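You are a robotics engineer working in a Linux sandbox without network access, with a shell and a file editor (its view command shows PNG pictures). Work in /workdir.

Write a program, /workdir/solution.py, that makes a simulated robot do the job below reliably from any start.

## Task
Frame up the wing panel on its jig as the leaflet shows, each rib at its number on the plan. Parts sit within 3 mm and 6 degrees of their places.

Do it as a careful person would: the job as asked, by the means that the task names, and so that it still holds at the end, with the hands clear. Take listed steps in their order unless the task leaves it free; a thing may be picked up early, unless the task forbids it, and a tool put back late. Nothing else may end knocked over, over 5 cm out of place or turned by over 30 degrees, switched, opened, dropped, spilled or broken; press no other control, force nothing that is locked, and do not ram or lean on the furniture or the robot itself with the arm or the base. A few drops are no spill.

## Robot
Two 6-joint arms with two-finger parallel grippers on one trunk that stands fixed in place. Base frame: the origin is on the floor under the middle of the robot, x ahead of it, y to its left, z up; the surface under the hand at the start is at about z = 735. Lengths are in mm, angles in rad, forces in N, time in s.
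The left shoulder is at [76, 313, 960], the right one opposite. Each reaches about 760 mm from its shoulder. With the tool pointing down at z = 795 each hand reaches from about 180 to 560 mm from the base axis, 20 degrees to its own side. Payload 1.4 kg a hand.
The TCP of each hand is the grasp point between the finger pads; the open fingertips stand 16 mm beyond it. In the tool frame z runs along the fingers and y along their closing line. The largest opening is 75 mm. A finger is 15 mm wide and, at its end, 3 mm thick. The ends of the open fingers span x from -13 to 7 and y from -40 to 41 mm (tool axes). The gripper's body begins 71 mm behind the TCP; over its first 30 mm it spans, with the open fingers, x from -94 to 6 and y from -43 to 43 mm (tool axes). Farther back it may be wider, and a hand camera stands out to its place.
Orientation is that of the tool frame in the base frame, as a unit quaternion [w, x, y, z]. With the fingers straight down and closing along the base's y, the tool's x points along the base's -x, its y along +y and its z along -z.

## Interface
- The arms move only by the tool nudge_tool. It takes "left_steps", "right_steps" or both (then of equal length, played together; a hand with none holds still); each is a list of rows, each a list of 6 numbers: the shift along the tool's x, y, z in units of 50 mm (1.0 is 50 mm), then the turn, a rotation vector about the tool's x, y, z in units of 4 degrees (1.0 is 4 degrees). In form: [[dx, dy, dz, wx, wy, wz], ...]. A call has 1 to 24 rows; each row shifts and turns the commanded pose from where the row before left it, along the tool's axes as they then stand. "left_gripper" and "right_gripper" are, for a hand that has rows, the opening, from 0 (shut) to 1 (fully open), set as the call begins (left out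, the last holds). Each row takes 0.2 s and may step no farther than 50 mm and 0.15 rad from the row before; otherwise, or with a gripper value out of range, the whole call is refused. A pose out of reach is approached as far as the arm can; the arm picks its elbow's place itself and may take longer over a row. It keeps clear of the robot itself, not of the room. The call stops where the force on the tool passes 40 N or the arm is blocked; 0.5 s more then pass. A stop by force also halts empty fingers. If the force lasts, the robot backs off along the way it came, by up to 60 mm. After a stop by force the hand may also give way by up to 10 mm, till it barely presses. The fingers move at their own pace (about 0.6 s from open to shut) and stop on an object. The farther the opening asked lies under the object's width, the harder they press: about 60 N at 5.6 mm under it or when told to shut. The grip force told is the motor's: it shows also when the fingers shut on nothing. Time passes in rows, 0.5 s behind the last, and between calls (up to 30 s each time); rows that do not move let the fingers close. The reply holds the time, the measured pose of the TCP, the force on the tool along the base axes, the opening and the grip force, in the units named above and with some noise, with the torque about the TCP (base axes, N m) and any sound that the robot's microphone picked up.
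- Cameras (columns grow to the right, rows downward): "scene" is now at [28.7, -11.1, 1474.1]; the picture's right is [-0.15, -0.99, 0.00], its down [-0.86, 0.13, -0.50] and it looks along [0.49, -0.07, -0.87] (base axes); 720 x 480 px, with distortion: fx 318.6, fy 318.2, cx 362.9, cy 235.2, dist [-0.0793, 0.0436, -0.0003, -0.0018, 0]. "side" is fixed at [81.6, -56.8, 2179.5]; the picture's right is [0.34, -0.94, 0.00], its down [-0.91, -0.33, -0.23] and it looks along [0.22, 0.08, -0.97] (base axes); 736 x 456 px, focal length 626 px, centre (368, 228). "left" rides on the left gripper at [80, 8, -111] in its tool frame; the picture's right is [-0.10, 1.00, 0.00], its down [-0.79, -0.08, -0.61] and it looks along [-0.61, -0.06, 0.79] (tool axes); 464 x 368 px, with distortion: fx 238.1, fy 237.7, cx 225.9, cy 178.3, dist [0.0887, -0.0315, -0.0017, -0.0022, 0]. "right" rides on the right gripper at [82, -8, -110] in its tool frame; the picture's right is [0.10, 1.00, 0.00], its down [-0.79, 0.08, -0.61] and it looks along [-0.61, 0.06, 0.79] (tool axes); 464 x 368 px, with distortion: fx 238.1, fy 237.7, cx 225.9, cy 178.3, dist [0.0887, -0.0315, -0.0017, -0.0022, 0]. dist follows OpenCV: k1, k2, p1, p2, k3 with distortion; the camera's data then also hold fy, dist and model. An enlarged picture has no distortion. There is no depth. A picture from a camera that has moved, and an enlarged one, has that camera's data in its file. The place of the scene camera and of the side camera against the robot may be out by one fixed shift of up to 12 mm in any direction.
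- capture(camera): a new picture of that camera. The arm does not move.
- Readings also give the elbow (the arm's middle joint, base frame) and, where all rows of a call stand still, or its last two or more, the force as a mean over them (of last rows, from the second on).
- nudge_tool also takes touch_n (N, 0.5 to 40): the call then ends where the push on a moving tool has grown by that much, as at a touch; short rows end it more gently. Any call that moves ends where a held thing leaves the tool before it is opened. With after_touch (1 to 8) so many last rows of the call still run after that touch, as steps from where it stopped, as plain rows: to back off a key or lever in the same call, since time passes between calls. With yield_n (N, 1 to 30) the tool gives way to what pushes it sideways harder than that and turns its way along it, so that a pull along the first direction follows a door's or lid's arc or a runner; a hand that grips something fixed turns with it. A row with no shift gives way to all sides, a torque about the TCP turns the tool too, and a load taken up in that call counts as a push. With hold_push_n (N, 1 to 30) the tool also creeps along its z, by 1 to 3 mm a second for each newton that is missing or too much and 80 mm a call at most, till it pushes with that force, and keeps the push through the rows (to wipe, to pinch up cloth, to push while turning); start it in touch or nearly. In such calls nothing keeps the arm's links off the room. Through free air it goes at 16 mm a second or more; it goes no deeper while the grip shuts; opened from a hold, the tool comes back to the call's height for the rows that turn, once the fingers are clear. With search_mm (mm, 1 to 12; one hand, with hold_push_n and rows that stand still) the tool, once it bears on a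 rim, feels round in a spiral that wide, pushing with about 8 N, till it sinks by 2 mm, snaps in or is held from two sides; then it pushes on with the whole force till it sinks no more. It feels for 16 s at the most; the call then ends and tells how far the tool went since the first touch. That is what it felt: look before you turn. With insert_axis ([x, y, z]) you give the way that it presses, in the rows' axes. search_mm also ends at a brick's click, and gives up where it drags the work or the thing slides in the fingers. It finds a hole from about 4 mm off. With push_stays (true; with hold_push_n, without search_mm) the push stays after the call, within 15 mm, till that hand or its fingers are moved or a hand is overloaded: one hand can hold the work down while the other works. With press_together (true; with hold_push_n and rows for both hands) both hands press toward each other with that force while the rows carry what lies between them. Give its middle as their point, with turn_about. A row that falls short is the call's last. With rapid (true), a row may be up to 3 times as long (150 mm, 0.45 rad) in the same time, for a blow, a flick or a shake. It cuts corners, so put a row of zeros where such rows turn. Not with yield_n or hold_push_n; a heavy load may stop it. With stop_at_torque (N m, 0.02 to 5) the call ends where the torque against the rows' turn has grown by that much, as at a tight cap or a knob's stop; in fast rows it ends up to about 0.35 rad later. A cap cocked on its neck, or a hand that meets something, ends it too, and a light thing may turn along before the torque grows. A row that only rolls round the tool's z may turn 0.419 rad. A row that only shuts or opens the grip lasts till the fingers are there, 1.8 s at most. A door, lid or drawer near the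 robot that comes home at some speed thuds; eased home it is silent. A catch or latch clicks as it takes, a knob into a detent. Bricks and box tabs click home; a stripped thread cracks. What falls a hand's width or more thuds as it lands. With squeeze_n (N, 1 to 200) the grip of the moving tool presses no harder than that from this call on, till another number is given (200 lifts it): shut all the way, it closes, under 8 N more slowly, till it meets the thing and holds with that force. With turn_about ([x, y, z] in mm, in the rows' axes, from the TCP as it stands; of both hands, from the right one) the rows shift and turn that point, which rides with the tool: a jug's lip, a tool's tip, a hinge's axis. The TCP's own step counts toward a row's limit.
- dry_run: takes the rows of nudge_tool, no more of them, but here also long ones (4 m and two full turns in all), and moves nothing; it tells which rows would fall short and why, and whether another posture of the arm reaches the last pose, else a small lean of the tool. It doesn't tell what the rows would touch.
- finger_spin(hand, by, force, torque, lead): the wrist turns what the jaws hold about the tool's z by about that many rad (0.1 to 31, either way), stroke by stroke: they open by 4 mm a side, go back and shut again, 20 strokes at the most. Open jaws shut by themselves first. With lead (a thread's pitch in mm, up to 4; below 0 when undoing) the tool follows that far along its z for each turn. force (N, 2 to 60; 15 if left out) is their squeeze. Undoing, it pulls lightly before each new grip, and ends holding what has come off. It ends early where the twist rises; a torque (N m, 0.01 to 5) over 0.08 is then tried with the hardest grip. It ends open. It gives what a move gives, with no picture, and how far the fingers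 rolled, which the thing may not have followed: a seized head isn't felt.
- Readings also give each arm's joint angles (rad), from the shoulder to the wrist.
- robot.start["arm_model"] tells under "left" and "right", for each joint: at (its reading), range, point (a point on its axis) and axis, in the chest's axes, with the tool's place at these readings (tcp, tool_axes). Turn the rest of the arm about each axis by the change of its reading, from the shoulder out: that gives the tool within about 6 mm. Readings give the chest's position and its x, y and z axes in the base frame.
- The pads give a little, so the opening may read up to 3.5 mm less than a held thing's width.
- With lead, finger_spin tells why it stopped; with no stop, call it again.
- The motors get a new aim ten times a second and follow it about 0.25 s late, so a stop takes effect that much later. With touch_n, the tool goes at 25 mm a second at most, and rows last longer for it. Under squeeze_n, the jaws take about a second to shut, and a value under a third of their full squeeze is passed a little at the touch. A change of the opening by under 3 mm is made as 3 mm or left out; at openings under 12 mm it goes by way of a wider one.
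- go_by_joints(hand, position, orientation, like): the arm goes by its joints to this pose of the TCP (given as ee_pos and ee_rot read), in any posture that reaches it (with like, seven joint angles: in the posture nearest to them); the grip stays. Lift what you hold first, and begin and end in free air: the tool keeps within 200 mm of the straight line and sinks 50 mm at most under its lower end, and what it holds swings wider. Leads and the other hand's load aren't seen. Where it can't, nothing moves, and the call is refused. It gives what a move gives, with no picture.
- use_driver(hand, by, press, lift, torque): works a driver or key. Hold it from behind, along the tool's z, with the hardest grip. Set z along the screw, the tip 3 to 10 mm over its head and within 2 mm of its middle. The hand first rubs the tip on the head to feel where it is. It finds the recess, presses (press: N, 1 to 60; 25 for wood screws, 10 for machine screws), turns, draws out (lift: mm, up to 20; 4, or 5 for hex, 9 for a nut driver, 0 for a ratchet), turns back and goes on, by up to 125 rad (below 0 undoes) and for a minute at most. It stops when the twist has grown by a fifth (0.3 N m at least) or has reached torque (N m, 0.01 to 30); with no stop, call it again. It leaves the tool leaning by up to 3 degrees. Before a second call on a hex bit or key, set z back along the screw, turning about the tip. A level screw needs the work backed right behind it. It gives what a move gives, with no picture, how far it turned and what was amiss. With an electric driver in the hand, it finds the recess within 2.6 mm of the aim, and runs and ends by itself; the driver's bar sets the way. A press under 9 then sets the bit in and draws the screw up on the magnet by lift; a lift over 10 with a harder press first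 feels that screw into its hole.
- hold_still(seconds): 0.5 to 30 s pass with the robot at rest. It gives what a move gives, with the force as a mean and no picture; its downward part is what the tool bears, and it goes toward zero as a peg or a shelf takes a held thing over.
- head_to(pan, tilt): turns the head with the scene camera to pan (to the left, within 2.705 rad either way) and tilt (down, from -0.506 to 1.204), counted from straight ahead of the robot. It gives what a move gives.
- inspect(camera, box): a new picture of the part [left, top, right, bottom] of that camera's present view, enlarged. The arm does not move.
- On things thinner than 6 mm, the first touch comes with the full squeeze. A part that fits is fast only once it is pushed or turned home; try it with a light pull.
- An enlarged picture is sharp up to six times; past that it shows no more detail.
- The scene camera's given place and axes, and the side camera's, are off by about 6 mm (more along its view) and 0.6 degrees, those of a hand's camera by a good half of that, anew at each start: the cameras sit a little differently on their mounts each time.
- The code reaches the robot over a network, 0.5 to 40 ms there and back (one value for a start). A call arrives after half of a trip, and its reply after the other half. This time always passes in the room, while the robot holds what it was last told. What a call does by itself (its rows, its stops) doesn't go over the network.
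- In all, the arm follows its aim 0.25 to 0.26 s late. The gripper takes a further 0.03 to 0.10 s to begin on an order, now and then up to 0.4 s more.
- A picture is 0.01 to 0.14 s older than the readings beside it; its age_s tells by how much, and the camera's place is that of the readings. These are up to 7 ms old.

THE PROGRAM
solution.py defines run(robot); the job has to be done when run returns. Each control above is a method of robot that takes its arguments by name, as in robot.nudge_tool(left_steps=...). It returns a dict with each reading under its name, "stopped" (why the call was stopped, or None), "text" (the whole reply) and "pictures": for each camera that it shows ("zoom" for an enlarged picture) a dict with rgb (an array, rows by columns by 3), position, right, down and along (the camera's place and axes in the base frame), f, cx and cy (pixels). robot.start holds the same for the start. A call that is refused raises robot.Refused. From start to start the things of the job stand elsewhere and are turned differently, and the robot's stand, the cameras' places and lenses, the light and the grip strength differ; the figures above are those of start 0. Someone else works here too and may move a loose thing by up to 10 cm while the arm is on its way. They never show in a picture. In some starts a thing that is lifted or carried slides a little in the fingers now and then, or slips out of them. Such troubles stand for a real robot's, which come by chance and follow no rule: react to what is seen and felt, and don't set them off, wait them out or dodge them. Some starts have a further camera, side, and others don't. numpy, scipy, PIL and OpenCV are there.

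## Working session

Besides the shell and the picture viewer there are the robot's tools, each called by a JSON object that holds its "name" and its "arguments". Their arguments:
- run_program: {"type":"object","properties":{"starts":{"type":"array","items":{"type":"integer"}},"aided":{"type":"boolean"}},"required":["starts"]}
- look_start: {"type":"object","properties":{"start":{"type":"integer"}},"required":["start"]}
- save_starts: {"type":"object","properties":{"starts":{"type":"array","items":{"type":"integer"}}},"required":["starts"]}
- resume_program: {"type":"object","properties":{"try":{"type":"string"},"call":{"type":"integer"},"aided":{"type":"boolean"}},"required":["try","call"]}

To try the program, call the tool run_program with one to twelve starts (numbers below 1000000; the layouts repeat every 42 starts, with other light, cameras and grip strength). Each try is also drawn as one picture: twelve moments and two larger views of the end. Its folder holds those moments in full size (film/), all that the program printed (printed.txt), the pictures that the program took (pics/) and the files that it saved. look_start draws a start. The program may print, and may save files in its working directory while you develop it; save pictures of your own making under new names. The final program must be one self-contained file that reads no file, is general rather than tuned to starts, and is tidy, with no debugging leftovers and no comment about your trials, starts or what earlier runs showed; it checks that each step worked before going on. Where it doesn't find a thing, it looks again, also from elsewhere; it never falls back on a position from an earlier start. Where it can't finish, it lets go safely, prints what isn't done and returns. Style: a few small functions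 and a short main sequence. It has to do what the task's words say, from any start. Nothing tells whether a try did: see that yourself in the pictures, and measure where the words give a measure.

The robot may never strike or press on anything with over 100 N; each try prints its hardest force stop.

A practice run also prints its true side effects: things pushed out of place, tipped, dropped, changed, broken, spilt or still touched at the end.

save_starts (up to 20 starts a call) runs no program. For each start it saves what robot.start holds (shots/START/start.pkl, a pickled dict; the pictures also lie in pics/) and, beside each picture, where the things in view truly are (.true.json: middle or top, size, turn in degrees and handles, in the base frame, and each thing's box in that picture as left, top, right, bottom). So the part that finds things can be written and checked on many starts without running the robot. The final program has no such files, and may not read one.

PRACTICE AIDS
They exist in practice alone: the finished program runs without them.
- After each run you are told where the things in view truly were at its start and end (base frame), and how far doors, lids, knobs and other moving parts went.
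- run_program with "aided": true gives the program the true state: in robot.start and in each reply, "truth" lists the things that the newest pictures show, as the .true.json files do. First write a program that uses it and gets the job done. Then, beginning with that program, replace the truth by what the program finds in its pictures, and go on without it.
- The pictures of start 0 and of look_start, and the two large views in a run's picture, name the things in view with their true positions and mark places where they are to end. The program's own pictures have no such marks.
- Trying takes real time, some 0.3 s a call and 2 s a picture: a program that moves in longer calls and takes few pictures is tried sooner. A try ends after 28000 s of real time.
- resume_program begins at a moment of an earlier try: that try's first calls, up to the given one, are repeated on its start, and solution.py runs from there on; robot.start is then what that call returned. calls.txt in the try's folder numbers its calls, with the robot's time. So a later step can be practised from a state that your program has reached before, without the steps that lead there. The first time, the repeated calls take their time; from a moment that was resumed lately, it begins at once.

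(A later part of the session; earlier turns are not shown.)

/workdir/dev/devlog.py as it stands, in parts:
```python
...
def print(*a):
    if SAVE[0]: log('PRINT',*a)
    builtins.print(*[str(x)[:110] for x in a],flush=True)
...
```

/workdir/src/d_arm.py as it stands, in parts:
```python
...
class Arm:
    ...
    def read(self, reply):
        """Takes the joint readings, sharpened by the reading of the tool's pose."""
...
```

```bash
cd /workdir; for d in runs/056_start*; do echo "== $d"; awk '/checkpoint top spar/{f=1} /checkpoint tip block/{f=0} f' $d/log.txt | grep -E "^plan|  at |down off|RETRY|PLACED|settle" | cut -c1-170; done
```

```text
== runs/056_start129
plan top spar 0.00 left [-20.9    0.    16.57   0.    -5.     0.  ] [-34.5   10.    15.05   0.91   0.91 -90.  ] 
      settle 1 1.62 [-0.56 -1.26  1.29 -0.01  0.13 -0.07] 
      settle 1 1.30 [ 1.04  1.44 -0.35 -0.04 -0.12  0.08] 
      settle 2 1.16 [ 0.71  0.09  1.02 -0.11 -0.28  0.01] 
      settle 1 1.70 [ 0.07  1.35  1.    0.02 -0.06  0.24] 
  at [-0.25  1.67 23.53 -0.2   1.49  0.13] true [-36.  11.  41. -90.   1.]
      settle 3 0.38 [ 0.09  0.32 -0.48  0.03  0.06 -0.02] 
  at [ 0.66 -0.5   0.64  0.19 -1.41  0.07] true [-34.   9.  18. -90.   2.]
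  down off 0.98 1.30 rest 0 
  at [ 0.8  -0.75  0.5   0.23 -0.52  0.07] true [-34.  10.  18. -90.   1.]
PLACED top spar True 1.05 1.28 
== runs/056_start130
plan top spar 0.00 left [-20.9    0.    16.57   0.    -5.     0.  ] [-34.5   10.    15.05   0.91   0.91 -90.  ] 
      settle 1 0.36 [ 0.06  0.2  -0.3   0.29 -0.03 -0.06] 
      settle 1 0.37 [-0.44  0.02 -0.18 -0.01  0.03  0.21] 
      settle 1 0.69 [-0.73 -0.55 -0.06 -0.19  0.19 -0.39] 
      settle 1 1.52 [ 0.93 -0.18  0.95 -0.1   0.01 -0.2 ] 
  at [ 0.85  1.2  21.77 -0.42  0.12 -0.5 ] true [-35.  11.  39. -91.   1.]
      settle 8 0.61 [ 0.28  0.17  0.51  0.07 -0.02  0.08] 
  at [ 0.52 -0.51  0.22  0.11 -0.08  0.16] true [-35.   9.  18. -90.   1.]
  down off 1.03 0.57 rest 0 
  at [ 0.56 -0.98  0.15  0.14  0.52  0.13] true [-35.   9.  18. -90.   1.]
PLACED top spar True 0.99 0.62 
== runs/056_start132
plan top spar 0.00 right [-21.1    0.    16.57   7.85  -0.   179.84] [-34.5   10.    15.05   0.91   0.91 -90.  ] 
      settle 1 1.82 [-0.82 -1.37 -1.4  -0.16  0.19 -0.21] 
      settle 1 1.57 [ 1.32  1.1   0.99  0.03 -0.09  0.12] 
      settle 1 0.59 [-0.3   0.28  0.51 -0.05  0.19  0.28] 
      settle 1 1.13 [-0.61  0.8   0.33  0.03  0.02 -0.05] 
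  at [-1.26 -0.45 20.05  0.1  -0.67  0.24] true [-37.  11.  37. -90.   1.]
      settle 2 0.52 [ 0.28  0.16  0.33  0.01 -0.16  0.04] 
  at [ 0.18 -0.09  0.11 -0.01  1.02  0.15] true [-35.  11.  18. -90.   1.]
  down off 0.59 0.18 rest 0 
  at [ 0.27 -0.25 -0.2   0.05 -0.21 -0.05] true [-35.  11.  18. -90.   1.]
PLACED top spar True 0.41 0.36 
== runs/056_start133
plan top spar 0.00 right [-21.1    0.    16.57   7.85  -0.   179.84] [-34.5   10.    15.05   0.91   0.91 -90.  ] 
      settle 1 0.86 [-0.54  0.18 -0.73 -0.02  0.29  0.01] 
      settle 1 0.94 [ 1.13  0.33  0.38  0.24 -0.11 -0.09] 
      settle 1 0.51 [-0.39 -0.5   0.24 -0.12 -0.17  0.15] 
      settle 1 1.99 [ 0.06  1.74  1.8   0.31 -0.15  0.04] 
  at [-0.29  0.55 23.04 -0.12  1.94  0.32] true [-36.  11.  39. -90.   1.]
      settle 2 0.45 [ 0.06 -0.37 -0.5   0.15  0.1   0.  ] 
  at [ 0.77  1.03  0.52 -0.03 -0.58 -0.09] true [-34.  10.  18. -90.   3.]
  down off 1.04 0.63 rest 0 
  at [ 1.02  0.74  0.27 -0.07 -0.62 -0.22] true [-34.  11.  18. -90.   1.]
PLACED top spar True 1.71 0.53 
== runs/056_start139
plan top spar 0.00 left [-20.9    0.    16.57   0.    -5.     0.  ] [-34.5   10.    15.05   0.91   0.91 -90.  ] 
      settle 1 1.55 [-0.11  1.53 -1.09  0.18 -0.07 -0.08] 
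      settle 1 0.72 [ 0.16  0.68 -0.52  0.06 -0.01  0.28] 
      settle 1 0.63 [-0.62  0.44 -0.19  0.16  0.29 -0.08] 
      settle 1 1.23 [0.75 0.29 0.04 0.03 0.14 0.13] 
  at [ 0.12  0.15 20.98 -0.21  0.64  0.02] true [-36.  10.  39. -90.   1.]
      settle 1 0.27 [-0.1   0.01  0.33 -0.13 -0.3  -0.03] 
  at [ 0.49 -0.35 -0.01 -0.05 -0.25 -0.01] true [-34.  10.  18. -90.   1.]
  down off 0.49 0.19 rest 0 
  at [ 0.61 -0.34 -0.01  0.05 -0.59  0.02] true [-34.  10.  18. -90.   1.]
PLACED top spar True 0.72 0.19 
== runs/056_start140
plan top spar 0.00 right [-21.1    0.    16.57   7.85  -0.   179.84] [-34.5   10.    15.05   0.91   0.91 -90.  ] 
      settle 1 0.82 [-0.71  0.02 -0.61 -0.21  0.28  0.39] 
      settle 1 0.36 [-0.22 -0.18 -0.31 -0.14 -0.21  0.23] 
      settle 1 0.42 [-0.1   0.24  0.35  0.21  0.22 -0.05] 
      settle 1 1.06 [ 0.6   0.45  1.4   0.08 -0.04  0.08] 
  at [-0.07 -1.35 21.21  0.06  1.28  0.23] true [-36.   9.  38. -90.   1.]
      settle 4 0.55 [-0.25 -0.03 -0.23  0.08 -0.05  0.11] 
  at [ 0.77  2.04  1.12 -0.08 -0.38 -0.05] true [-34.  11.  18. -90.   2.]
  down off 2.05 1.38 rest 0 
  at [ 1.05  1.12  0.3  -0.08 -0.33 -0.14] true [-34.  11.  18. -90.   1.]
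PLACED top spar True 1.49 0.57 
== runs/056_start144
plan top spar 0.00 right [-21.1    0.    16.57   7.85  -0.   179.84] [-34.5   10.    15.05   0.91   0.91 -90.  ] 
      settle 1 0.79 [0.2  0.08 0.77 0.27 0.01 0.09] 
      settle 1 0.68 [ 0.39 -0.88  0.01  0.07 -0.18 -0.22] 
      settle 1 0.65 [ 0.49  0.73  0.29 -0.11  0.11 -0.  ] 
      settle 1 1.02 [ 0.74 -0.15  1.69  0.29  0.03  0.07] 
  at [ 0.3  -1.94 21.76  0.25 -0.64  0.4 ] true [-35.   9.  39. -90.   1.]
      settle 3 0.48 [ 0.06 -0.18 -0.58 -0.21  0.11 -0.07] 
  at [ 0.65  1.28  1.24 -0.32  1.45 -0.01] true [-34.  12.  18. -90.   1.]
  down off 1.30 2.34 rest 0 
  at [ 0.81  1.94  0.34 -0.2   0.45 -0.13] true [-34.  12.  18. -90.   1.]
PLACED top spar True 1.96 1.00 
== runs/056_start145
plan top spar 0.00 right [-21.1    0.    16.57   7.85  -0.   179.84] [-34.5   10.    15.05   0.91   0.91 -90.  ] 
      settle 1 0.67 [-0.83  0.29 -0.19 -0.1   0.19  0.41] 
      settle 1 1.02 [ 0.46 -0.97 -0.68  0.09 -0.13 -0.27] 
      settle 1 0.66 [ 0.77  0.11  0.3   0.17 -0.18 -0.03] 
      settle 1 1.97 [ 0.83 -0.64  0.86  0.06 -0.23  0.26] 
  at [ 0.21 -2.94 22.65 -0.3   0.99  0.13] true [-36.   8.  39. -90.   1.]
      settle 10 0.93 [ 0.28  0.32 -0.05  0.05 -0.23  0.14] 
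  at [ 0.54  1.83  0.62 -0.1  -0.75  0.03] true [-34.  11.  18. -90.   2.]
  down off 1.84 0.97 rest 0 
  at [ 0.79  1.93  0.33 -0.04 -0.84 -0.04] true [-34.  12.  18. -90.   1.]
PLACED top spar True 1.93 0.48 
== runs/056_start147
plan top spar 0.00 left [-20.9    0.    16.57   0.    -5.     0.  ] [-34.5   10.    15.05   0.91   0.91 -90.  ] 
      settle 1 0.48 [-0.45  0.38  0.26 -0.09 -0.01  0.18] 
      settle 1 0.50 [ 0.03  0.33  0.44  0.06  0.1  -0.04] 
      settle 2 0.48 [ 0.52  0.35 -0.18  0.13  0.05 -0.03] 
      settle 1 1.34 [ 0.37 -0.39  2.34 -0.06 -0.15  0.16] 
  at [ 0.05 -0.17 23.82 -0.05 -0.15  0.14] true [-36.   9.  40. -90.   1.]
      settle 12 0.70 [ 0.42 -0.23  0.83 -0.3   0.02 -0.08] 
  at [ 0.69 -0.89  0.48  0.2  -1.02 -0.24] true [-34.  10.  18. -90.   1.]
  down off 1.39 1.18 rest 0 
  at [ 0.73 -0.88  0.29  0.17  0.15 -0.22] true [-34.  10.  18. -90.   1.]
PLACED top spar True 1.44 0.86 
== runs/056_start148
plan top spar 2.86 left [-20.9    0.    16.57   0.    -5.     0.  ] [-34.5   10.    15.05   0.91   0.91 -90.  ] 
      settle 1 1.34 [ 0.84 -0.09  1.18 -0.21 -0.16 -0.03] 
      settle 1 0.99 [ 0.84  1.    0.38  0.08  0.1  -0.09] 
      settle 2 0.68 [-0.21 -0.3   0.64 -0.05 -0.16  0.25] 
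      settle 1 1.82 [ 0.39  1.72  1.26 -0.03  0.04 -0.03] 
  at [ 0.1   2.66 22.76 -0.31 -0.7   0.04] true [-35.  12.  40. -90.   1.]
      settle 8 0.63 [ 0.16 -0.12 -1.05  0.05 -0.05 -0.14] 
  at [ 0.18 -0.87  0.23  0.06 -0.1   0.06] true [-35.   9.  18. -90.   1.]
  down off 0.88 0.43 rest 0 
  at [ 0.4  -0.94  0.07  0.05 -0.38  0.05] true [-35.  10.  18. -90.   1.]
PLACED top spar True 0.95 0.25 
== runs/056_start150
plan top spar 0.00 right [-21.1    0.    16.57   7.85  -0.   179.84] [-34.5   10.    15.05   0.91   0.91 -90.  ] 
      settle 1 1.28 [-1.39 -1.19  0.08  0.01  0.    0.15] 
      settle 1 0.49 [ 0.45  0.57 -0.11 -0.07  0.18 -0.14] 
      settle 2 0.61 [ 0.18  0.34  0.51  0.28 -0.12 -0.17] 
      settle 1 1.41 [-0.66 -0.76  0.92  0.01  0.07  0.16] 
  at [-0.37 -1.59 22.08 -0.47  0.45  0.2 ] true [-36.   9.  39. -90.   1.]
      settle 13 0.97 [ 0.54  0.3  -0.22  0.07 -0.04  0.1 ] 
  at [ 0.43  1.43  0.33 -0.   -0.19 -0.  ] true [-35.  11.  18. -90.   1.]
  down off 1.43 0.34 rest 0 
  at [ 0.52  1.47  0.24 -0.   -0.29 -0.09] true [-35.  11.  18. -90.   1.]
PLACED top spar True 1.47 0.27 
== runs/056_start155
plan top spar 0.00 left [-20.9    0.    16.57   0.    -5.     0.  ] [-34.5   10.    15.05   0.91   0.91 -90.  ] 
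      settle 1 1.81 [-0.76 -1.83  1.1  -0.37 -0.15 -0.31] 
      settle 1 1.15 [ 1.14 -0.01  0.85  0.02  0.09  0.12] 
      settle 1 0.87 [ 0.77  0.91 -0.21 -0.09 -0.21  0.1 ] 
      settle 1 1.98 [ 0.08 -1.28  2.18 -0.51 -0.12 -0.19] 
  at [-0.32 -3.69 23.65 -0.7  -0.04 -0.33] true [-36.   7.  41. -90.   1.]
      settle 9 0.72 [ 0.03  0.17 -1.76  0.09 -0.18  0.05] 
  at [ 0.9   0.88  0.91  0.13 -0.42  0.02] true [-34.  11.  18. -90.   1.]
  down off 0.98 1.34 rest 0 
  at [ 1.1  -0.1  -0.06  0.11  0.08 -0.04] true [-34.  11.  18. -90.   1.]
PLACED top spar True 1.25 0.43 
```

```bash
cd /workdir; for s in 132 133 140 144 145 150 129 130 147 148; do d=runs/056_start$s; echo "== $d"; awk '/checkpoint top spar/{f=1} /checkpoint tip block/{f=0} f' $d/log.txt | grep -E "  at |down off|RETRY|PLACED|settle|lower|sight" | tail -10 | cut -c1-170; done
```

```text
== runs/056_start132
  at [-1.26 -0.45 20.05  0.1  -0.67  0.24] true [-37.  11.  37. -90.   1.]
      settle 2 0.52 [ 0.28  0.16  0.33  0.01 -0.16  0.04] 
      lower [-0.26 -0.25  0.19 -0.05 -0.01 -0.04] [ 1.3 -0.4  2.4] 
      lower [-0.   -0.19  3.74  0.02 -0.1  -0.05] [ 1.7 -0.8  6.8] 
  sight top spar 0.60 121 moved [-0.21 -0.06 -0.17 -0.98  0.07  0.18] doubt [0.17 0.04 0.24 0.83 0.11 0.02] [f189]
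  at [ 0.18 -0.09  0.11 -0.01  1.02  0.15] true [-35.  11.  18. -90.   1.]
  down off 0.59 0.18 rest 0 
  sight top spar 0.58 160 moved [ 0.17  0.09 -0.29  1.23  0.06 -0.17] doubt [0.17 0.05 0.24 0.99 0.11 0.02] [f193]
  at [ 0.27 -0.25 -0.2   0.05 -0.21 -0.05] true [-35.  11.  18. -90.   1.]
PLACED top spar True 0.41 0.36 
== runs/056_start133
  at [-0.29  0.55 23.04 -0.12  1.94  0.32] true [-36.  11.  39. -90.   1.]
      settle 2 0.45 [ 0.06 -0.37 -0.5   0.15  0.1   0.  ] 
      lower [-0.04 -0.12  0.3  -0.06 -0.14 -0.1 ] [ 1.3 -1.1  3.1] 
      lower [ 0.45 -0.75  4.74 -0.29 -0.35 -0.12] [ 1.1 -0.4  6.5] 
  sight top spar 0.66 136 moved [-1.73 -0.06 -0.51  0.27  0.41  0.04] doubt [0.16 0.05 0.21 0.77 0.1  0.03] [f201]
  at [ 0.77  1.03  0.52 -0.03 -0.58 -0.09] true [-34.  10.  18. -90.   3.]
  down off 1.04 0.63 rest 0 
  sight top spar 0.70 167 moved [ 0.29  0.28 -0.25  0.04 -0.04 -0.13] doubt [0.13 0.05 0.2  0.87 0.09 0.02] [f205]
  at [ 1.02  0.74  0.27 -0.07 -0.62 -0.22] true [-34.  11.  18. -90.   1.]
PLACED top spar True 1.71 0.53 
== runs/056_start140
  at [-0.07 -1.35 21.21  0.06  1.28  0.23] true [-36.   9.  38. -90.   1.]
      settle 4 0.55 [-0.25 -0.03 -0.23  0.08 -0.05  0.11] 
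      lower [-0.08 -0.21  0.3  -0.23  0.06 -0.09] [ 1.7 -0.2  3.1] 
      lower [ 0.03  0.38  4.75 -0.13 -0.04 -0.13] [ 2.  -0.5  6.1] 
  sight top spar 0.60 119 moved [-2.11  0.12  0.32  0.4   0.43  0.  ] doubt [0.22 0.05 0.34 0.88 0.15 0.03] [f186]
  at [ 0.77  2.04  1.12 -0.08 -0.38 -0.05] true [-34.  11.  18. -90.   2.]
  down off 2.05 1.38 rest 0 
  sight top spar 0.63 156 moved [ 0.94  0.31 -0.8  -0.05 -0.   -0.1 ] doubt [0.17 0.05 0.29 0.95 0.12 0.02] [f190]
  at [ 1.05  1.12  0.3  -0.08 -0.33 -0.14] true [-34.  11.  18. -90.   1.]
PLACED top spar True 1.49 0.57 
== runs/056_start144
  at [ 0.3  -1.94 21.76  0.25 -0.64  0.4 ] true [-35.   9.  39. -90.   1.]
      settle 3 0.48 [ 0.06 -0.18 -0.58 -0.21  0.11 -0.07] 
      lower [ 0.65  1.73  2.84 -0.07 -0.16 -0.02] [ 1.3 -0.5  2.9] 
      lower [ 0.25  1.43  3.93 -0.06 -0.16 -0.02] [ 0.  -1.2  3.1] 
  sight top spar 0.56 116 moved [ 0.19  0.13  0.71 -1.6  -0.14 -0.03] doubt [0.21 0.04 0.27 0.83 0.13 0.03] [f203]
  at [ 0.65  1.28  1.24 -0.32  1.45 -0.01] true [-34.  12.  18. -90.   1.]
  down off 1.30 2.34 rest 0 
  sight top spar 0.59 171 moved [-0.64  0.16 -0.86  1.01  0.12 -0.1 ] doubt [0.19 0.05 0.24 0.98 0.11 0.02] [f207]
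  at [ 0.81  1.94  0.34 -0.2   0.45 -0.13] true [-34.  12.  18. -90.   1.]
PLACED top spar True 1.96 1.00 
== runs/056_start145
  at [ 0.21 -2.94 22.65 -0.3   0.99  0.13] true [-36.   8.  39. -90.   1.]
      settle 10 0.93 [ 0.28  0.32 -0.05  0.05 -0.23  0.14] 
      lower [-0.39 -0.1  -0.12 -0.18  0.02 -0.01] [ 1.  -0.1  3.5] 
      lower [-0.08  0.58  4.47 -0.15 -0.11  0.02] [3.  0.7 5.2] 
  sight top spar 0.62 121 moved [-1.39 -0.07 -0.23  0.76 -0.07  0.05] doubt [0.19 0.05 0.25 0.92 0.11 0.03] [f195]
  at [ 0.54  1.83  0.62 -0.1  -0.75  0.03] true [-34.  11.  18. -90.   2.]
  down off 1.84 0.97 rest 0 
  sight top spar 0.60 171 moved [-0.09  0.27 -0.28  0.09  0.06 -0.07] doubt [0.2  0.06 0.28 1.07 0.12 0.03] [f199]
  at [ 0.79  1.93  0.33 -0.04 -0.84 -0.04] true [-34.  12.  18. -90.   1.]
PLACED top spar True 1.93 0.48 
== runs/056_start150
  at [-0.37 -1.59 22.08 -0.47  0.45  0.2 ] true [-36.   9.  39. -90.   1.]
      settle 13 0.97 [ 0.54  0.3  -0.22  0.07 -0.04  0.1 ] 
      lower [-0.1  -0.5  -0.08 -0.15  0.04  0.06] [ 1.3 -0.3  4. ] 
      lower [ 0.29 -0.27  3.85 -0.05 -0.08  0.  ] [ 0.9 -0.4  6. ] 
  sight top spar 0.65 117 moved [-1.51 -0.06  0.03  0.27  0.16 -0.14] doubt [0.14 0.05 0.29 0.75 0.12 0.03] [f188]
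  at [ 0.43  1.43  0.33 -0.   -0.19 -0.  ] true [-35.  11.  18. -90.   1.]
  down off 1.43 0.34 rest 0 
  sight top spar 0.62 160 moved [-0.04  0.11 -0.09  0.1  -0.   -0.09] doubt [0.15 0.05 0.27 0.95 0.12 0.02] [f192]
  at [ 0.52  1.47  0.24 -0.   -0.29 -0.09] true [-35.  11.  18. -90.   1.]
PLACED top spar True 1.47 0.27 
== runs/056_start129
  at [-0.25  1.67 23.53 -0.2   1.49  0.13] true [-36.  11.  41. -90.   1.]
      settle 3 0.38 [ 0.09  0.32 -0.48  0.03  0.06 -0.02] 
      lower [-0.46  0.03  0.1   0.11  0.07  0.07] [0.3 1.6 2.6] 
      lower [-0.03 -0.25  4.36  0.14 -0.    0.07] [-0.8  0.9  4.2] 
  sight top spar 0.69 154 moved [0.6  0.05 0.34 1.37 0.15 0.04] doubt [0.12 0.05 0.26 0.78 0.09 0.02] [f186]
  at [ 0.66 -0.5   0.64  0.19 -1.41  0.07] true [-34.   9.  18. -90.   2.]
  down off 0.98 1.30 rest 0 
  sight top spar 0.70 178 moved [ 0.25  0.2  -0.12 -0.89  0.04 -0.02] doubt [0.13 0.04 0.25 0.74 0.09 0.02] [f190]
  at [ 0.8  -0.75  0.5   0.23 -0.52  0.07] true [-34.  10.  18. -90.   1.]
PLACED top spar True 1.05 1.28 
== runs/056_start130
  at [ 0.85  1.2  21.77 -0.42  0.12 -0.5 ] true [-35.  11.  39. -91.   1.]
      settle 8 0.61 [ 0.28  0.17  0.51  0.07 -0.02  0.08] 
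      lower [ 0.44 -0.67  0.69  0.06 -0.01  0.19] [0.9 1.2 2.7] 
      lower [ 0.06 -0.57  3.53  0.05 -0.14  0.08] [2.1 0.1 5.7] 
  sight top spar 0.69 164 moved [0.2  0.04 0.44 0.   0.64 0.03] doubt [0.11 0.05 0.26 0.84 0.09 0.02] [f177]
  at [ 0.52 -0.51  0.22  0.11 -0.08  0.16] true [-35.   9.  18. -90.   1.]
  down off 1.03 0.57 rest 0 
  sight top spar 0.73 178 moved [ 0.47  0.08 -0.05 -0.6   0.03 -0.04] doubt [0.12 0.05 0.25 0.77 0.09 0.02] [f181]
  at [ 0.56 -0.98  0.15  0.14  0.52  0.13] true [-35.   9.  18. -90.   1.]
PLACED top spar True 0.99 0.62 
== runs/056_start147
  at [ 0.05 -0.17 23.82 -0.05 -0.15  0.14] true [-36.   9.  40. -90.   1.]
      settle 12 0.70 [ 0.42 -0.23  0.83 -0.3   0.02 -0.08] 
      lower [ 0.14 -0.22  0.22 -0.01 -0.21 -0.12] [0.  0.5 3.1] 
      lower [-0.03  0.    4.23  0.21 -0.4  -0.1 ] [ 0.7 -0.6  6. ] 
  sight top spar 0.69 149 moved [ 1.16 -0.05  0.21  0.54  0.13 -0.14] doubt [0.12 0.06 0.29 0.95 0.1  0.02] [f189]
  at [ 0.69 -0.89  0.48  0.2  -1.02 -0.24] true [-34.  10.  18. -90.   1.]
  down off 1.39 1.18 rest 0 
  sight top spar 0.73 177 moved [-0.    0.09 -0.2  -1.17 -0.03 -0.  ] doubt [0.12 0.05 0.26 0.72 0.09 0.02] [f193]
  at [ 0.73 -0.88  0.29  0.17  0.15 -0.22] true [-34.  10.  18. -90.   1.]
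PLACED top spar True 1.44 0.86 
== runs/056_start148
  at [ 0.1   2.66 22.76 -0.31 -0.7   0.04] true [-35.  12.  40. -90.   1.]
      settle 8 0.63 [ 0.16 -0.12 -1.05  0.05 -0.05 -0.14] 
      lower [-0.2   0.05  0.69  0.06 -0.12 -0.14] [0.9 0.3 2.8] 
      lower [ 0.09 -0.36  3.83  0.11 -0.14 -0.06] [-1.5  2.3  3.3] 
  sight top spar 0.71 164 moved [ 0.67  0.15  0.18 -0.24  0.39 -0.01] doubt [0.11 0.06 0.27 0.89 0.09 0.02] [f221]
  at [ 0.18 -0.87  0.23  0.06 -0.1   0.06] true [-35.   9.  18. -90.   1.]
  down off 0.88 0.43 rest 0 
  sight top spar 0.67 164 moved [ 0.07  0.21 -0.16  0.29 -0.01  0.  ] doubt [0.14 0.05 0.32 0.89 0.11 0.02] [f225]
  at [ 0.4  -0.94  0.07  0.05 -0.38  0.05] true [-35.  10.  18. -90.   1.]
PLACED top spar True 0.95 0.25 
```

```bash
cd /workdir; cat src/b_shapes.py; cat src/a_geo.py
```

```text
from a_geo import *
# ---------------------------------------------------------------- shapes of the kit

# How a surface looks: its log brightness, log red/blue and log green/red.
MAT, PAPER, WOOD = (-0.6, 0, 0.5), (0, 0, 0), (0, 0.6, 0)
SPRUCE, ORANGE, STEEL, UNKNOWN = (0, 0.76, -0.1), (-0.4, 1.0, -0.3), (-0.7, 0, 0), (np.nan,) * 3


class Shape:
    """Flat faces, with points along their edges and along any printed lines."""

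    def __init__(self):
        self.faces, self.normals = [], np.zeros((0, 3))
        self.looks, self.patch = np.zeros((0, 3)), np.zeros(0, int)
        self.edges, self.lines, self.corners = np.zeros((0, 8)), np.zeros((0, 6)), np.zeros((0, 3))

    @staticmethod
    def along(a, b):
        count = int(np.ceil(1.3 * norm(b - a) ** 0.7))
        steps = (np.arange(count)[:, None] + 1) / (count + 1)
        return np.c_[a + steps * (b - a), np.tile(unit(b - a), (count, 1))]

    def line(self, a, b):
        self.lines = np.r_[self.lines, self.along(np.r_[a, 0.], np.r_[b, 0.])]

    def loft(self, rings, look, smooth=False):
        """Adds the solid whose cross-sections are these rings of points."""
        rings = np.array(rings, float)
        points, first = rings.reshape(-1, 3), len(self.faces)
        index = np.arange(len(points)).reshape(rings.shape[:2])
        loops = [index[0, ::-1], index[-1]]
        loops += [np.array([a[i - 1], a[i], b[i], b[i - 1]])
                  for a, b in zip(index, index[1:]) for i in range(len(a))]
        areas = np.array([np.cross(points[f], points[np.roll(f, -1)]).sum(0) for f in loops])
        normals = unit(areas) * np.sign(sum(a @ points[f[0]] for a, f in zip(areas, loops)))
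        owner = {(a, b): first + k for k, f in enumerate(loops) for a, b in zip(f, np.roll(f, -1))}
        for (a, b), face in owner.items():
            if a < b:
                row = self.along(points[a], points[b])
                self.edges = np.r_[self.edges, np.c_[row, np.tile([face, owner[b, a]], (len(row), 1))]]
        self.faces += [points[f] for f in loops]
        self.normals = np.r_[self.normals, normals]
        self.looks = np.r_[self.looks, np.tile(look, (len(loops), 1))]
        self.patch = np.r_[self.patch, first + np.arange(len(loops)) * (not smooth)]
        self.corners = np.r_[self.corners, points]
        return self

    def plate(self, outline, axis, low, high, look):
        """Adds an outline drawn out along one axis."""
        return self.loft([np.insert(np.array(outline, float), axis, w, 1) for w in (low, high)], look)

    def post(self, x, y, profile, look):
        turn = np.arange(12) * np.pi / 6
        return self.loft([np.c_[x + r * np.cos(turn), y + r * np.sin(turn), z + 0 * turn]
                          for r, z in profile], look, smooth=True)


def box(a0, a1, b0, b1, bevel=0.0):
    if not bevel:
        return [(a0, b0), (a1, b0), (a1, b1), (a0, b1)]
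    return [(a0 + bevel, b0), (a1 - bevel, b0), (a1, b0 + bevel), (a1, b1 - bevel),
            (a1 - bevel, b1), (a0 + bevel, b1), (a0, b1 - bevel), (a0, b0 + bevel)]


def slot(at, width, mouth, floor, bevel):
    """Outline of a slot with a bevelled mouth, toward growing first coordinate."""
    lip = mouth + bevel * np.sign(floor - mouth)
    a, b = at - width / 2, at + width / 2
    return [(a - bevel, mouth), (a, lip), (a, floor), (b, floor), (b, lip), (b + bevel, mouth)]


# The jig's frame: origin in the middle of the plan, x to the trailing edge, y to the root.
SPAR_X, MAT_Z, RAIL_Z = -34.5, -16.0, -4.0


def station(k):
    return 190 - 45.0 * k


def taper(y, root, tip):
    """What is root at the first rib and tip at the last one, at this y."""
    return root + (tip - root) * (station(0) - y) / 360


def leading(y):
    return taper(y, -84.58, -66.81)


def trailing(y):
    return taper(y, 69.28, 31.28)


def web_height(y):
    return taper(y, 18.7, 11.4)


def rib_height(k):
    return taper(station(k), 24.6, 17.4)


def jig_shape():
    jig = Shape().loft([np.insert(box(b - 107, 107 - b, b - 235, 235 - b), 2, z, 1)
                        for b, z in ((0, MAT_Z + 1.2), (0, -1.1), (1.1, -0.05))], WOOD)
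    jig.plate(box(-103.45, 104.7, -230.05, 230.05), 2, -0.05, 0, PAPER)
    jig.plate(box(198.5, 209.6, 0, 12.35, 1), 0, -100.7, 97.8, ORANGE)
    jig.plate(box(74.5, 80.5, 0, 3, 1), 0, SPAR_X - 5.5, SPAR_X + 5.5, ORANGE)
    pins = [(17.7, station(k) + side, 10) for k in range(9) for side in (-4.3, 4.3)]
    pins += [(36.75, -188.6, 7), (-71.4, -188.6, 10), (-0.3, -192.05, 7.8), (-42.35, -192.05, 7.8)]
    for y in (167.5, -147.5):
        for middle, half, height in ((SPAR_X, 4.4, 9), (leading(y) - 4.5, 6.85, 10), (trailing(y) + 11, 13.35, 7)):
            pins += [(middle - half, y, height), (middle + half, y, height)]
    for x, y, height in pins:
        jig.post(x, y, ((2, 0), (2, height - 3.6), (0.9, height)), STEEL)
    for y in map(station, range(9)):
        for side in (-2.49, 2.49):
            jig.line((leading(y), y + side), (trailing(y), y + side))
    for x in (lambda y: SPAR_X - 2.92, lambda y: SPAR_X + 2.92, leading, lambda y: leading(y) - 9.06,
              trailing, lambda y: trailing(y) + 21.97):
        jig.line((x(190), 190), (x(-175), -175))
    return jig


def rib_shape(k):
    """Origin at the foot of its slot, x to the tail."""
    nose, chord, depth = taper(station(k), np.array([-49.05, 151.86, 9.45]), np.array([-31.3, 96.09, 5.6]))
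    tail, height = nose + chord, rib_height(k)
    top = [(nose + x * chord, z * height) for x, z in ((0, 0.71), (0.05, 0.83), (0.17, 0.98), (0.55, 0.91), (0.8, 0.64))]
    top[3:3] = slot(0, 6.5, height, height - 5.9, 1)
    foot = [(nose, 1), (nose + 1, 0)] + slot(0, 4.6, 0, depth, 1.25) + [(tail - 1, 0), (tail, 1)]
    return Shape().plate(top + [(tail, 6.65)] + foot[::-1], 1, -2, 2, WOOD)


def web_shape():
    """Origin at the middle of its foot, x to the tip."""
    top = [(-188, web_height(198))]
    for y in map(station, range(9)):
        top += slot(10 - y, 4.6, web_height(y), web_height(y) / 2 - 0.35, 1.25)
    foot = [(-188, 0)] + slot(-67.5, 6.6, 0, 3.4, 1) + [(188, 0)]
    return Shape().plate(top + [(188, web_height(-178))] + foot[::-1], 1, -2, 2, WOOD)


def strip_shape(half_length, half_width, sweep, *heights):
    """A wedge along x with ends cut askew, from the heights of its two sides at the root and at the tip."""
    return Shape().loft([[(x + y * sweep, y, z) for y, z in np.c_[np.array([-1, 1, 1, -1]) * half_width, (0, 0, rear, front)]]
                         for x, (front, rear) in zip((-half_length, half_length), heights)], WOOD)


def tip_shape():
    """Origin at the middle of the foot of its flat side, x along that side to the trailing edge, y to the root."""
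    turn = np.linspace(0, np.pi, 11)
    outline = [(46.2, 0), *zip(46.2 * np.cos(turn), -13 - 34 * np.sin(turn)), (-46.2, 0)]
    outline += slot(-16.45, 7, 0, -6.2, 0)[1:-1] + slot(35.65, 7, 0, -6.2, 0)[1:-1]
    tip = Shape().plate(outline, 2, 0, 12, WOOD)
    for x in (-24.4, 17.6):
        tip.post(x, -19, ((2.6, 12), (2.6, 12.05)), (-1.2, 0.6, 0))
    return tip


def fingertip_shape(width):
    """The very ends of the fingers, in the tool's frame."""
    tips = Shape()
    for side in (-1, 1):
        tips.loft([np.insert(box(back, 6.6, side * (width / 2 + 0.1), side * (width / 2 + thick)), 2, z, 1)
                   for back, thick, z in ((-3.75, 3.0, 16), (-18.2, 5.8, 0))], (-2, 0, 0))
    tips.edges = tips.edges[tips.edges[:, 2] > 1]
    return tips


def hand_shape(width):
    """Generous outlines of the fingers, the gripper's body and its camera, in the tool's frame."""
    hand = Shape().plate(box(-96, 10, -46, 46), 2, -190, -62, UNKNOWN).plate(box(10, 108, -32, 32), 2, -150, -95, UNKNOWN)
    for side in (-1, 1):
        hand.loft([np.insert(box(back, 8.5, side * (width / 2 - 0.5), side * (width / 2 + thick)), 2, z, 1)
                   for back, thick, z in ((-7, 5, 18), (-32, 12, -12), (-96, 34, -62))], UNKNOWN)
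    return hand


import copy
import itertools
from contextlib import suppress

import cv2
import numpy as np
from numpy.linalg import inv, norm
from scipy.ndimage import gaussian_filter1d
from scipy.optimize import least_squares, linear_sum_assignment
from scipy.spatial.transform import Rotation

from devlog import note, deg, checkpoint, resume, spy, print  #DEV
# ---------------------------------------------------------------- geometry (mm, rad)

DEG = np.pi / 180
X, Y, Z = np.eye(3)


def frame(shift=(0, 0, 0), turn=(0, 0, 0)):
    """A pose from a position and a rotation vector."""
    pose = np.eye(4)
    pose[:3, :3] = cv2.Rodrigues(np.array(turn, float))[0]
    pose[:3, 3] = shift
    return pose


def twist(pose):
    """Position and rotation vector of a pose."""
    return np.r_[pose[:3, 3], Rotation.from_matrix(pose[:3, :3]).as_rotvec()]


def from_axes(position, axes):
    pose = frame(position)
    u, _, v = np.linalg.svd(np.transpose(axes))
    pose[:3, :3] = u @ v
    return pose


def carry(pose, points):
    return np.asarray(points, float) @ pose[:3, :3].T + pose[:3, 3]


def gap(a, b):
    """Shift and turn that lead from pose a to pose b, along the outer axes."""
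    return np.r_[b[:3, 3] - a[:3, 3], Rotation.from_matrix(b[:3, :3] @ a[:3, :3].T).as_rotvec()]


def unit(v):
    return v / (norm(v, axis=-1, keepdims=True) + 1e-12)
```

```bash
cd /workdir; ls runs/056_start144; cat runs/056_start144/printed.txt | tail -40; tail -30 runs/056_start144/log.txt | cut -c1-200
```

```text
calls.txt
dbg
film
film.png
log.txt
pics
printed.txt
solution.py
whole_copy.txt
Not done: nothing
      settle 1 1.60 [-0.89  0.72 -1.23  0.41  0.52 -0.19] 
      lower [-0.94 -0.26  0.52  0.08 -0.65 -0.06] [ 0.7 -0.1  3.7] 
      lower [-0.84 -0.32  2.6  -0.33 -0.53  0.2 ] [-0.2  0.   6.3] 
plan tip block 0.00 right [  0.1  -23.5   23.57   0.    -5.     0.  ] [ -17.6 -173.5    0.     0.     0.     0. ] 
      settle 1 1.11 [-0.02 -0.44 -1.06 -0.07 -0.24  0.13] 
   WIDE 0.48 0.71 [  5.2   -7.09 -11.92   0.76   0.4   -0.6 ] 
   register 0.71 306 [-5.36  7.19 11.79 -0.76 -0.4   0.6 ] [f211]
  locate 0.88 251 [-0.02  0.01 -0.09  0.09 -0.02 -0.14] doubt [0.08 0.05 0.16 0.19 0.09 0.13] [f212]
      settle 1 1.46 [ 0.39 -0.65  1.33 -0.21 -0.26 -0.03] 
      settle 1 0.68 [-0.32 -0.07 -0.63 -0.38  0.04  0.12] 
  closed 45.70 55.00 [-0.12 -0.41  0.72 -0.03 -0.4   0.1 ] 
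      settle 1 1.45 [ 1.18  0.32  1.5   0.28 -0.08  0.21] 
   register 0.71 329 [-0.33  1.07  0.94  0.27  0.36  0.19] [f213]
   register 0.75 569 [-0.43 -1.22  0.12  0.35  0.16  0.07] [f214]
  sight tip block 0.85 310 moved [ 0.84 -0.18 -0.43  0.19  0.33 -0.37] doubt [0.04 0.04 0.06 0.18 0.05 0.09] [f215]
  at [ 2.81  1.05 33.02  0.83  0.56 -0.06] true [ -16. -196.   38.  -90.    1.]
      settle 3 0.51 [-0.09 -0.37  0.72 -0.04  0.   -0.08] 
      lower [ 1.01  0.04 -0.05 -0.02 -0.04 -0.18] [ 0.3 -0.7  2.3] 
      lower [ 0.51  0.09  0.78 -0.04 -0.02 -0.17] [ 0.6 -0.4  4. ] 
   register 0.67 200 [-1.42 -0.95  0.57 -0.4   0.43  0.11] [f216]
   register 0.71 513 [-0.41 -0.09 -0.15  0.01 -0.06 -0.05] [f217]
  sight tip block 0.86 304 moved [-0.11 -0.04  0.39 -0.29  0.18  0.09] doubt [0.04 0.04 0.03 0.11 0.05 0.11] [f218]
  at [ 0.9  -0.18 10.12  0.1  -0.19  0.13] true [ -17. -197.   16.  -90.    0.]
  down off 1.01 0.41 rest 10.34 
   register 0.68 232 [ 0.   -1.03  0.77  0.28  0.07  0.12] [f219]
   register 0.69 497 [ 0.31  0.12  0.03  0.01 -0.11  0.  ] [f220]
  sight tip block 0.89 331 moved [ -1.31   0.06 -10.43  -0.09   0.33   0.16] doubt [0.04 0.03 0.03 0.12 0.06 0.08] [f221]
  at [-0.48 -0.12 -0.35  0.01  0.14  0.29] true [ -19. -197.    6.  -90.    0.]
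PLACED tip block True 0.48 0.47 
PRINT Not done: nothing
```

```bash
cd /workdir; python3 - <<'P'
import glob,re
for name in ['leading edge','trailing edge','spar web','top spar']:
    print(name)
    for d in sorted(glob.glob('runs/056_start*')):
        L=open(d+'/log.txt').read().split('\n')
        out=[]
        cur=None;last=None
        for l in L:
            if l.startswith('== checkpoint'): cur=l
            if cur and name in cur:
                if l.startswith('  at '): last=l
                if 'down off' in l or 'PLACED' in l:
                    m=re.findall(r'\[([^\]]*)\]',last)
                    a=[float(x) for x in m[0].split()]; t=[float(x) for x in m[1].split()] if len(m)>1 else [0,0]
                    out.append('%s x%5.2f y%5.2f (true %g,%g) aside %s'%('P' if 'PLACED' in l else 'd',a[0],a[1],t[0],t[1],l.split()[-2] if 'PLACED' in l else l.split()[2]))
        print('  ',d[-3:],' | '.join(out))
P
```

```text
leading edge
   129 d x-0.04 y-1.55 (true -81,6) aside 1.56 | P x-0.34 y-0.47 (true -81,6) aside 0.55
   130 d x-0.03 y-0.27 (true -80,6) aside 0.29 | P x-0.08 y-0.31 (true -80,5) aside 0.42
   132 d x-0.22 y-0.40 (true -81,6) aside 0.41 | P x-0.57 y-0.44 (true -81,6) aside 0.87
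   133 d x 0.24 y-0.46 (true -80,7) aside 0.46 | P x 0.02 y-0.21 (true -81,6) aside 0.21
   139 d x-1.08 y 1.38 (true -81,7) aside 1.85 | d x 0.02 y 1.58 (true -80,7) aside 1.72 | d x-0.39 y 2.04 (true -81,7) aside 2.19 | d x-0.16 y-0.02 (true -80,6) aside 0.73 | P x-0.69 y-0.15 (true -81,5) aside 1.06
   140 d x-0.32 y 0.07 (true -81,6) aside 0.44 | P x-0.15 y 0.07 (true -81,6) aside 0.32
   144 d x 0.07 y-1.10 (true -81,6) aside 1.12 | P x-0.10 y-0.49 (true -81,6) aside 0.52
   145 d x 0.34 y-0.45 (true -80,6) aside 0.47 | P x 0.30 y-0.45 (true -80,6) aside 0.46
   147 d x-0.10 y 0.97 (true -80,5) aside 1.07 | d x 0.09 y 0.33 (true -80,6) aside 0.45 | P x 0.10 y 0.39 (true -80,6) aside 0.41
   148 d x 0.38 y-0.19 (true -80,5) aside 0.58 | P x 0.15 y-0.57 (true -80,5) aside 0.59
   150 d x 0.22 y-0.03 (true -80,7) aside 0.48 | P x 0.11 y 0.24 (true -80,7) aside 0.28
   155 d x-0.47 y-0.33 (true -81,6) aside 0.73 | P x-0.40 y-0.29 (true -81,6) aside 0.65
trailing edge
   129 d x-0.00 y-0.28 (true 61,6) aside 0.40 | P x 0.02 y-0.44 (true 61,6) aside 0.48
   130 d x-0.36 y 1.27 (true 60,6) aside 1.36 | P x 0.44 y 1.00 (true 61,6) aside 1.01
   132 d x 0.05 y-0.16 (true 60,5) aside 0.34 | P x-0.11 y-0.12 (true 60,6) aside 0.60
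   133 d x 0.21 y 0.14 (true 61,5) aside 0.50 | P x-0.14 y 0.71 (true 60,6) aside 0.71
   139 d x-0.10 y 0.67 (true 60,6) aside 0.70 | P x-0.00 y 0.77 (true 61,6) aside 0.77
   140 d x-0.43 y-0.76 (true 60,5) aside 1.25 | P x-0.07 y-0.23 (true 60,6) aside 0.25
   144 d x 1.44 y 1.30 (true 62,7) aside 2.23 | d x-0.73 y 0.13 (true 60,5) aside 1.17 | d x 0.39 y 0.73 (true 61,7) aside 0.74 | P x 0.43 y-0.68 (true 61,6) aside 0.72
   145 d x 0.44 y 0.15 (true 61,6) aside 0.58 | P x-0.09 y-0.42 (true 60,6) aside 0.47
   147 d x 0.38 y 0.56 (true 61,6) aside 0.59 | P x 0.21 y-0.62 (true 61,6) aside 0.63
   148 d x 0.22 y 0.20 (true 61,6) aside 0.83 | P x 0.27 y-0.79 (true 61,6) aside 0.81
   150 d x-0.93 y-1.08 (true 60,5) aside 2.25 | d x 0.15 y 0.62 (true 61,6) aside 0.66 | P x 0.48 y 0.47 (true 61,6) aside 0.78
   155 d x 2.88 y 4.62 (true 63,7) aside 4.82 | d x-0.03 y-0.26 (true 60,6) aside 0.40 | P x 0.22 y-0.29 (true 61,6) aside 0.29
spar web
   129 d x 0.40 y 0.09 (true -35,10) aside 0.50 | P x 0.39 y-0.21 (true -35,10) aside 0.52
   130 d x 0.45 y-0.08 (true -35,10) aside 0.48 | P x 0.48 y-0.19 (true -35,10) aside 0.48
   132 d x 0.45 y-0.30 (true -35,10) aside 0.51 | P x 0.32 y-0.26 (true -35,10) aside 0.46
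   133 d x 1.16 y 1.25 (true -34,12) aside 1.44 | d x 0.32 y 0.12 (true -35,11) aside 0.69 | P x 0.30 y 0.14 (true -35,10) aside 0.40
   139 d x 0.47 y-0.39 (true -35,9) aside 0.54 | P x 0.49 y-0.25 (true -34,9) aside 0.53
   140 d x 0.46 y-0.40 (true -35,10) aside 0.58 | P x 0.47 y-0.39 (true -35,10) aside 0.49
   144 d x 0.52 y 0.22 (true -35,10) aside 0.64 | P x 0.26 y 0.11 (true -35,10) aside 0.41
   145 d x 0.33 y-0.20 (true -35,10) aside 0.73 | P x 0.24 y-0.09 (true -35,10) aside 0.55
   147 d x 0.39 y-0.17 (true -35,10) aside 0.52 | P x 0.52 y-0.22 (true -34,10) aside 0.62
   148 d x-0.47 y 1.92 (true -35,12) aside 2.02 | d x 0.38 y-0.17 (true -35,10) aside 0.59 | P x 0.43 y-0.21 (true -35,10) aside 0.55
   150 d x 0.32 y 0.13 (true -35,10) aside 0.46 | P x 0.48 y 0.13 (true -35,10) aside 0.72
   155 d x 0.42 y 0.41 (true -35,10) aside 0.54 | P x 0.56 y-0.18 (true -35,10) aside 0.56
top spar
   129 d x 0.66 y-0.50 (true -34,9) aside 0.98 | P x 0.80 y-0.75 (true -34,10) aside 1.05
   130 d x 0.52 y-0.51 (true -35,9) aside 1.03 | P x 0.56 y-0.98 (true -35,9) aside 0.99
   132 d x 0.18 y-0.09 (true -35,11) aside 0.59 | P x 0.27 y-0.25 (true -35,11) aside 0.41
   133 d x 0.77 y 1.03 (true -34,10) aside 1.04 | P x 1.02 y 0.74 (true -34,11) aside 1.71
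   139 d x 0.49 y-0.35 (true -34,10) aside 0.49 | P x 0.61 y-0.34 (true -34,10) aside 0.72
   140 d x 0.77 y 2.04 (true -34,11) aside 2.05 | P x 1.05 y 1.12 (true -34,11) aside 1.49
   144 d x 0.65 y 1.28 (true -34,12) aside 1.30 | P x 0.81 y 1.94 (true -34,12) aside 1.96
   145 d x 0.54 y 1.83 (true -34,11) aside 1.84 | P x 0.79 y 1.93 (true -34,12) aside 1.93
   147 d x 0.69 y-0.89 (true -34,10) aside 1.39 | P x 0.73 y-0.88 (true -34,10) aside 1.44
   148 d x 0.18 y-0.87 (true -35,9) aside 0.88 | P x 0.40 y-0.94 (true -35,10) aside 0.95
   150 d x 0.43 y 1.43 (true -35,11) aside 1.43 | P x 0.52 y 1.47 (true -35,11) aside 1.47
   155 d x 0.90 y 0.88 (true -34,11) aside 0.98 | P x 1.10 y-0.10 (true -34,11) aside 1.25
```

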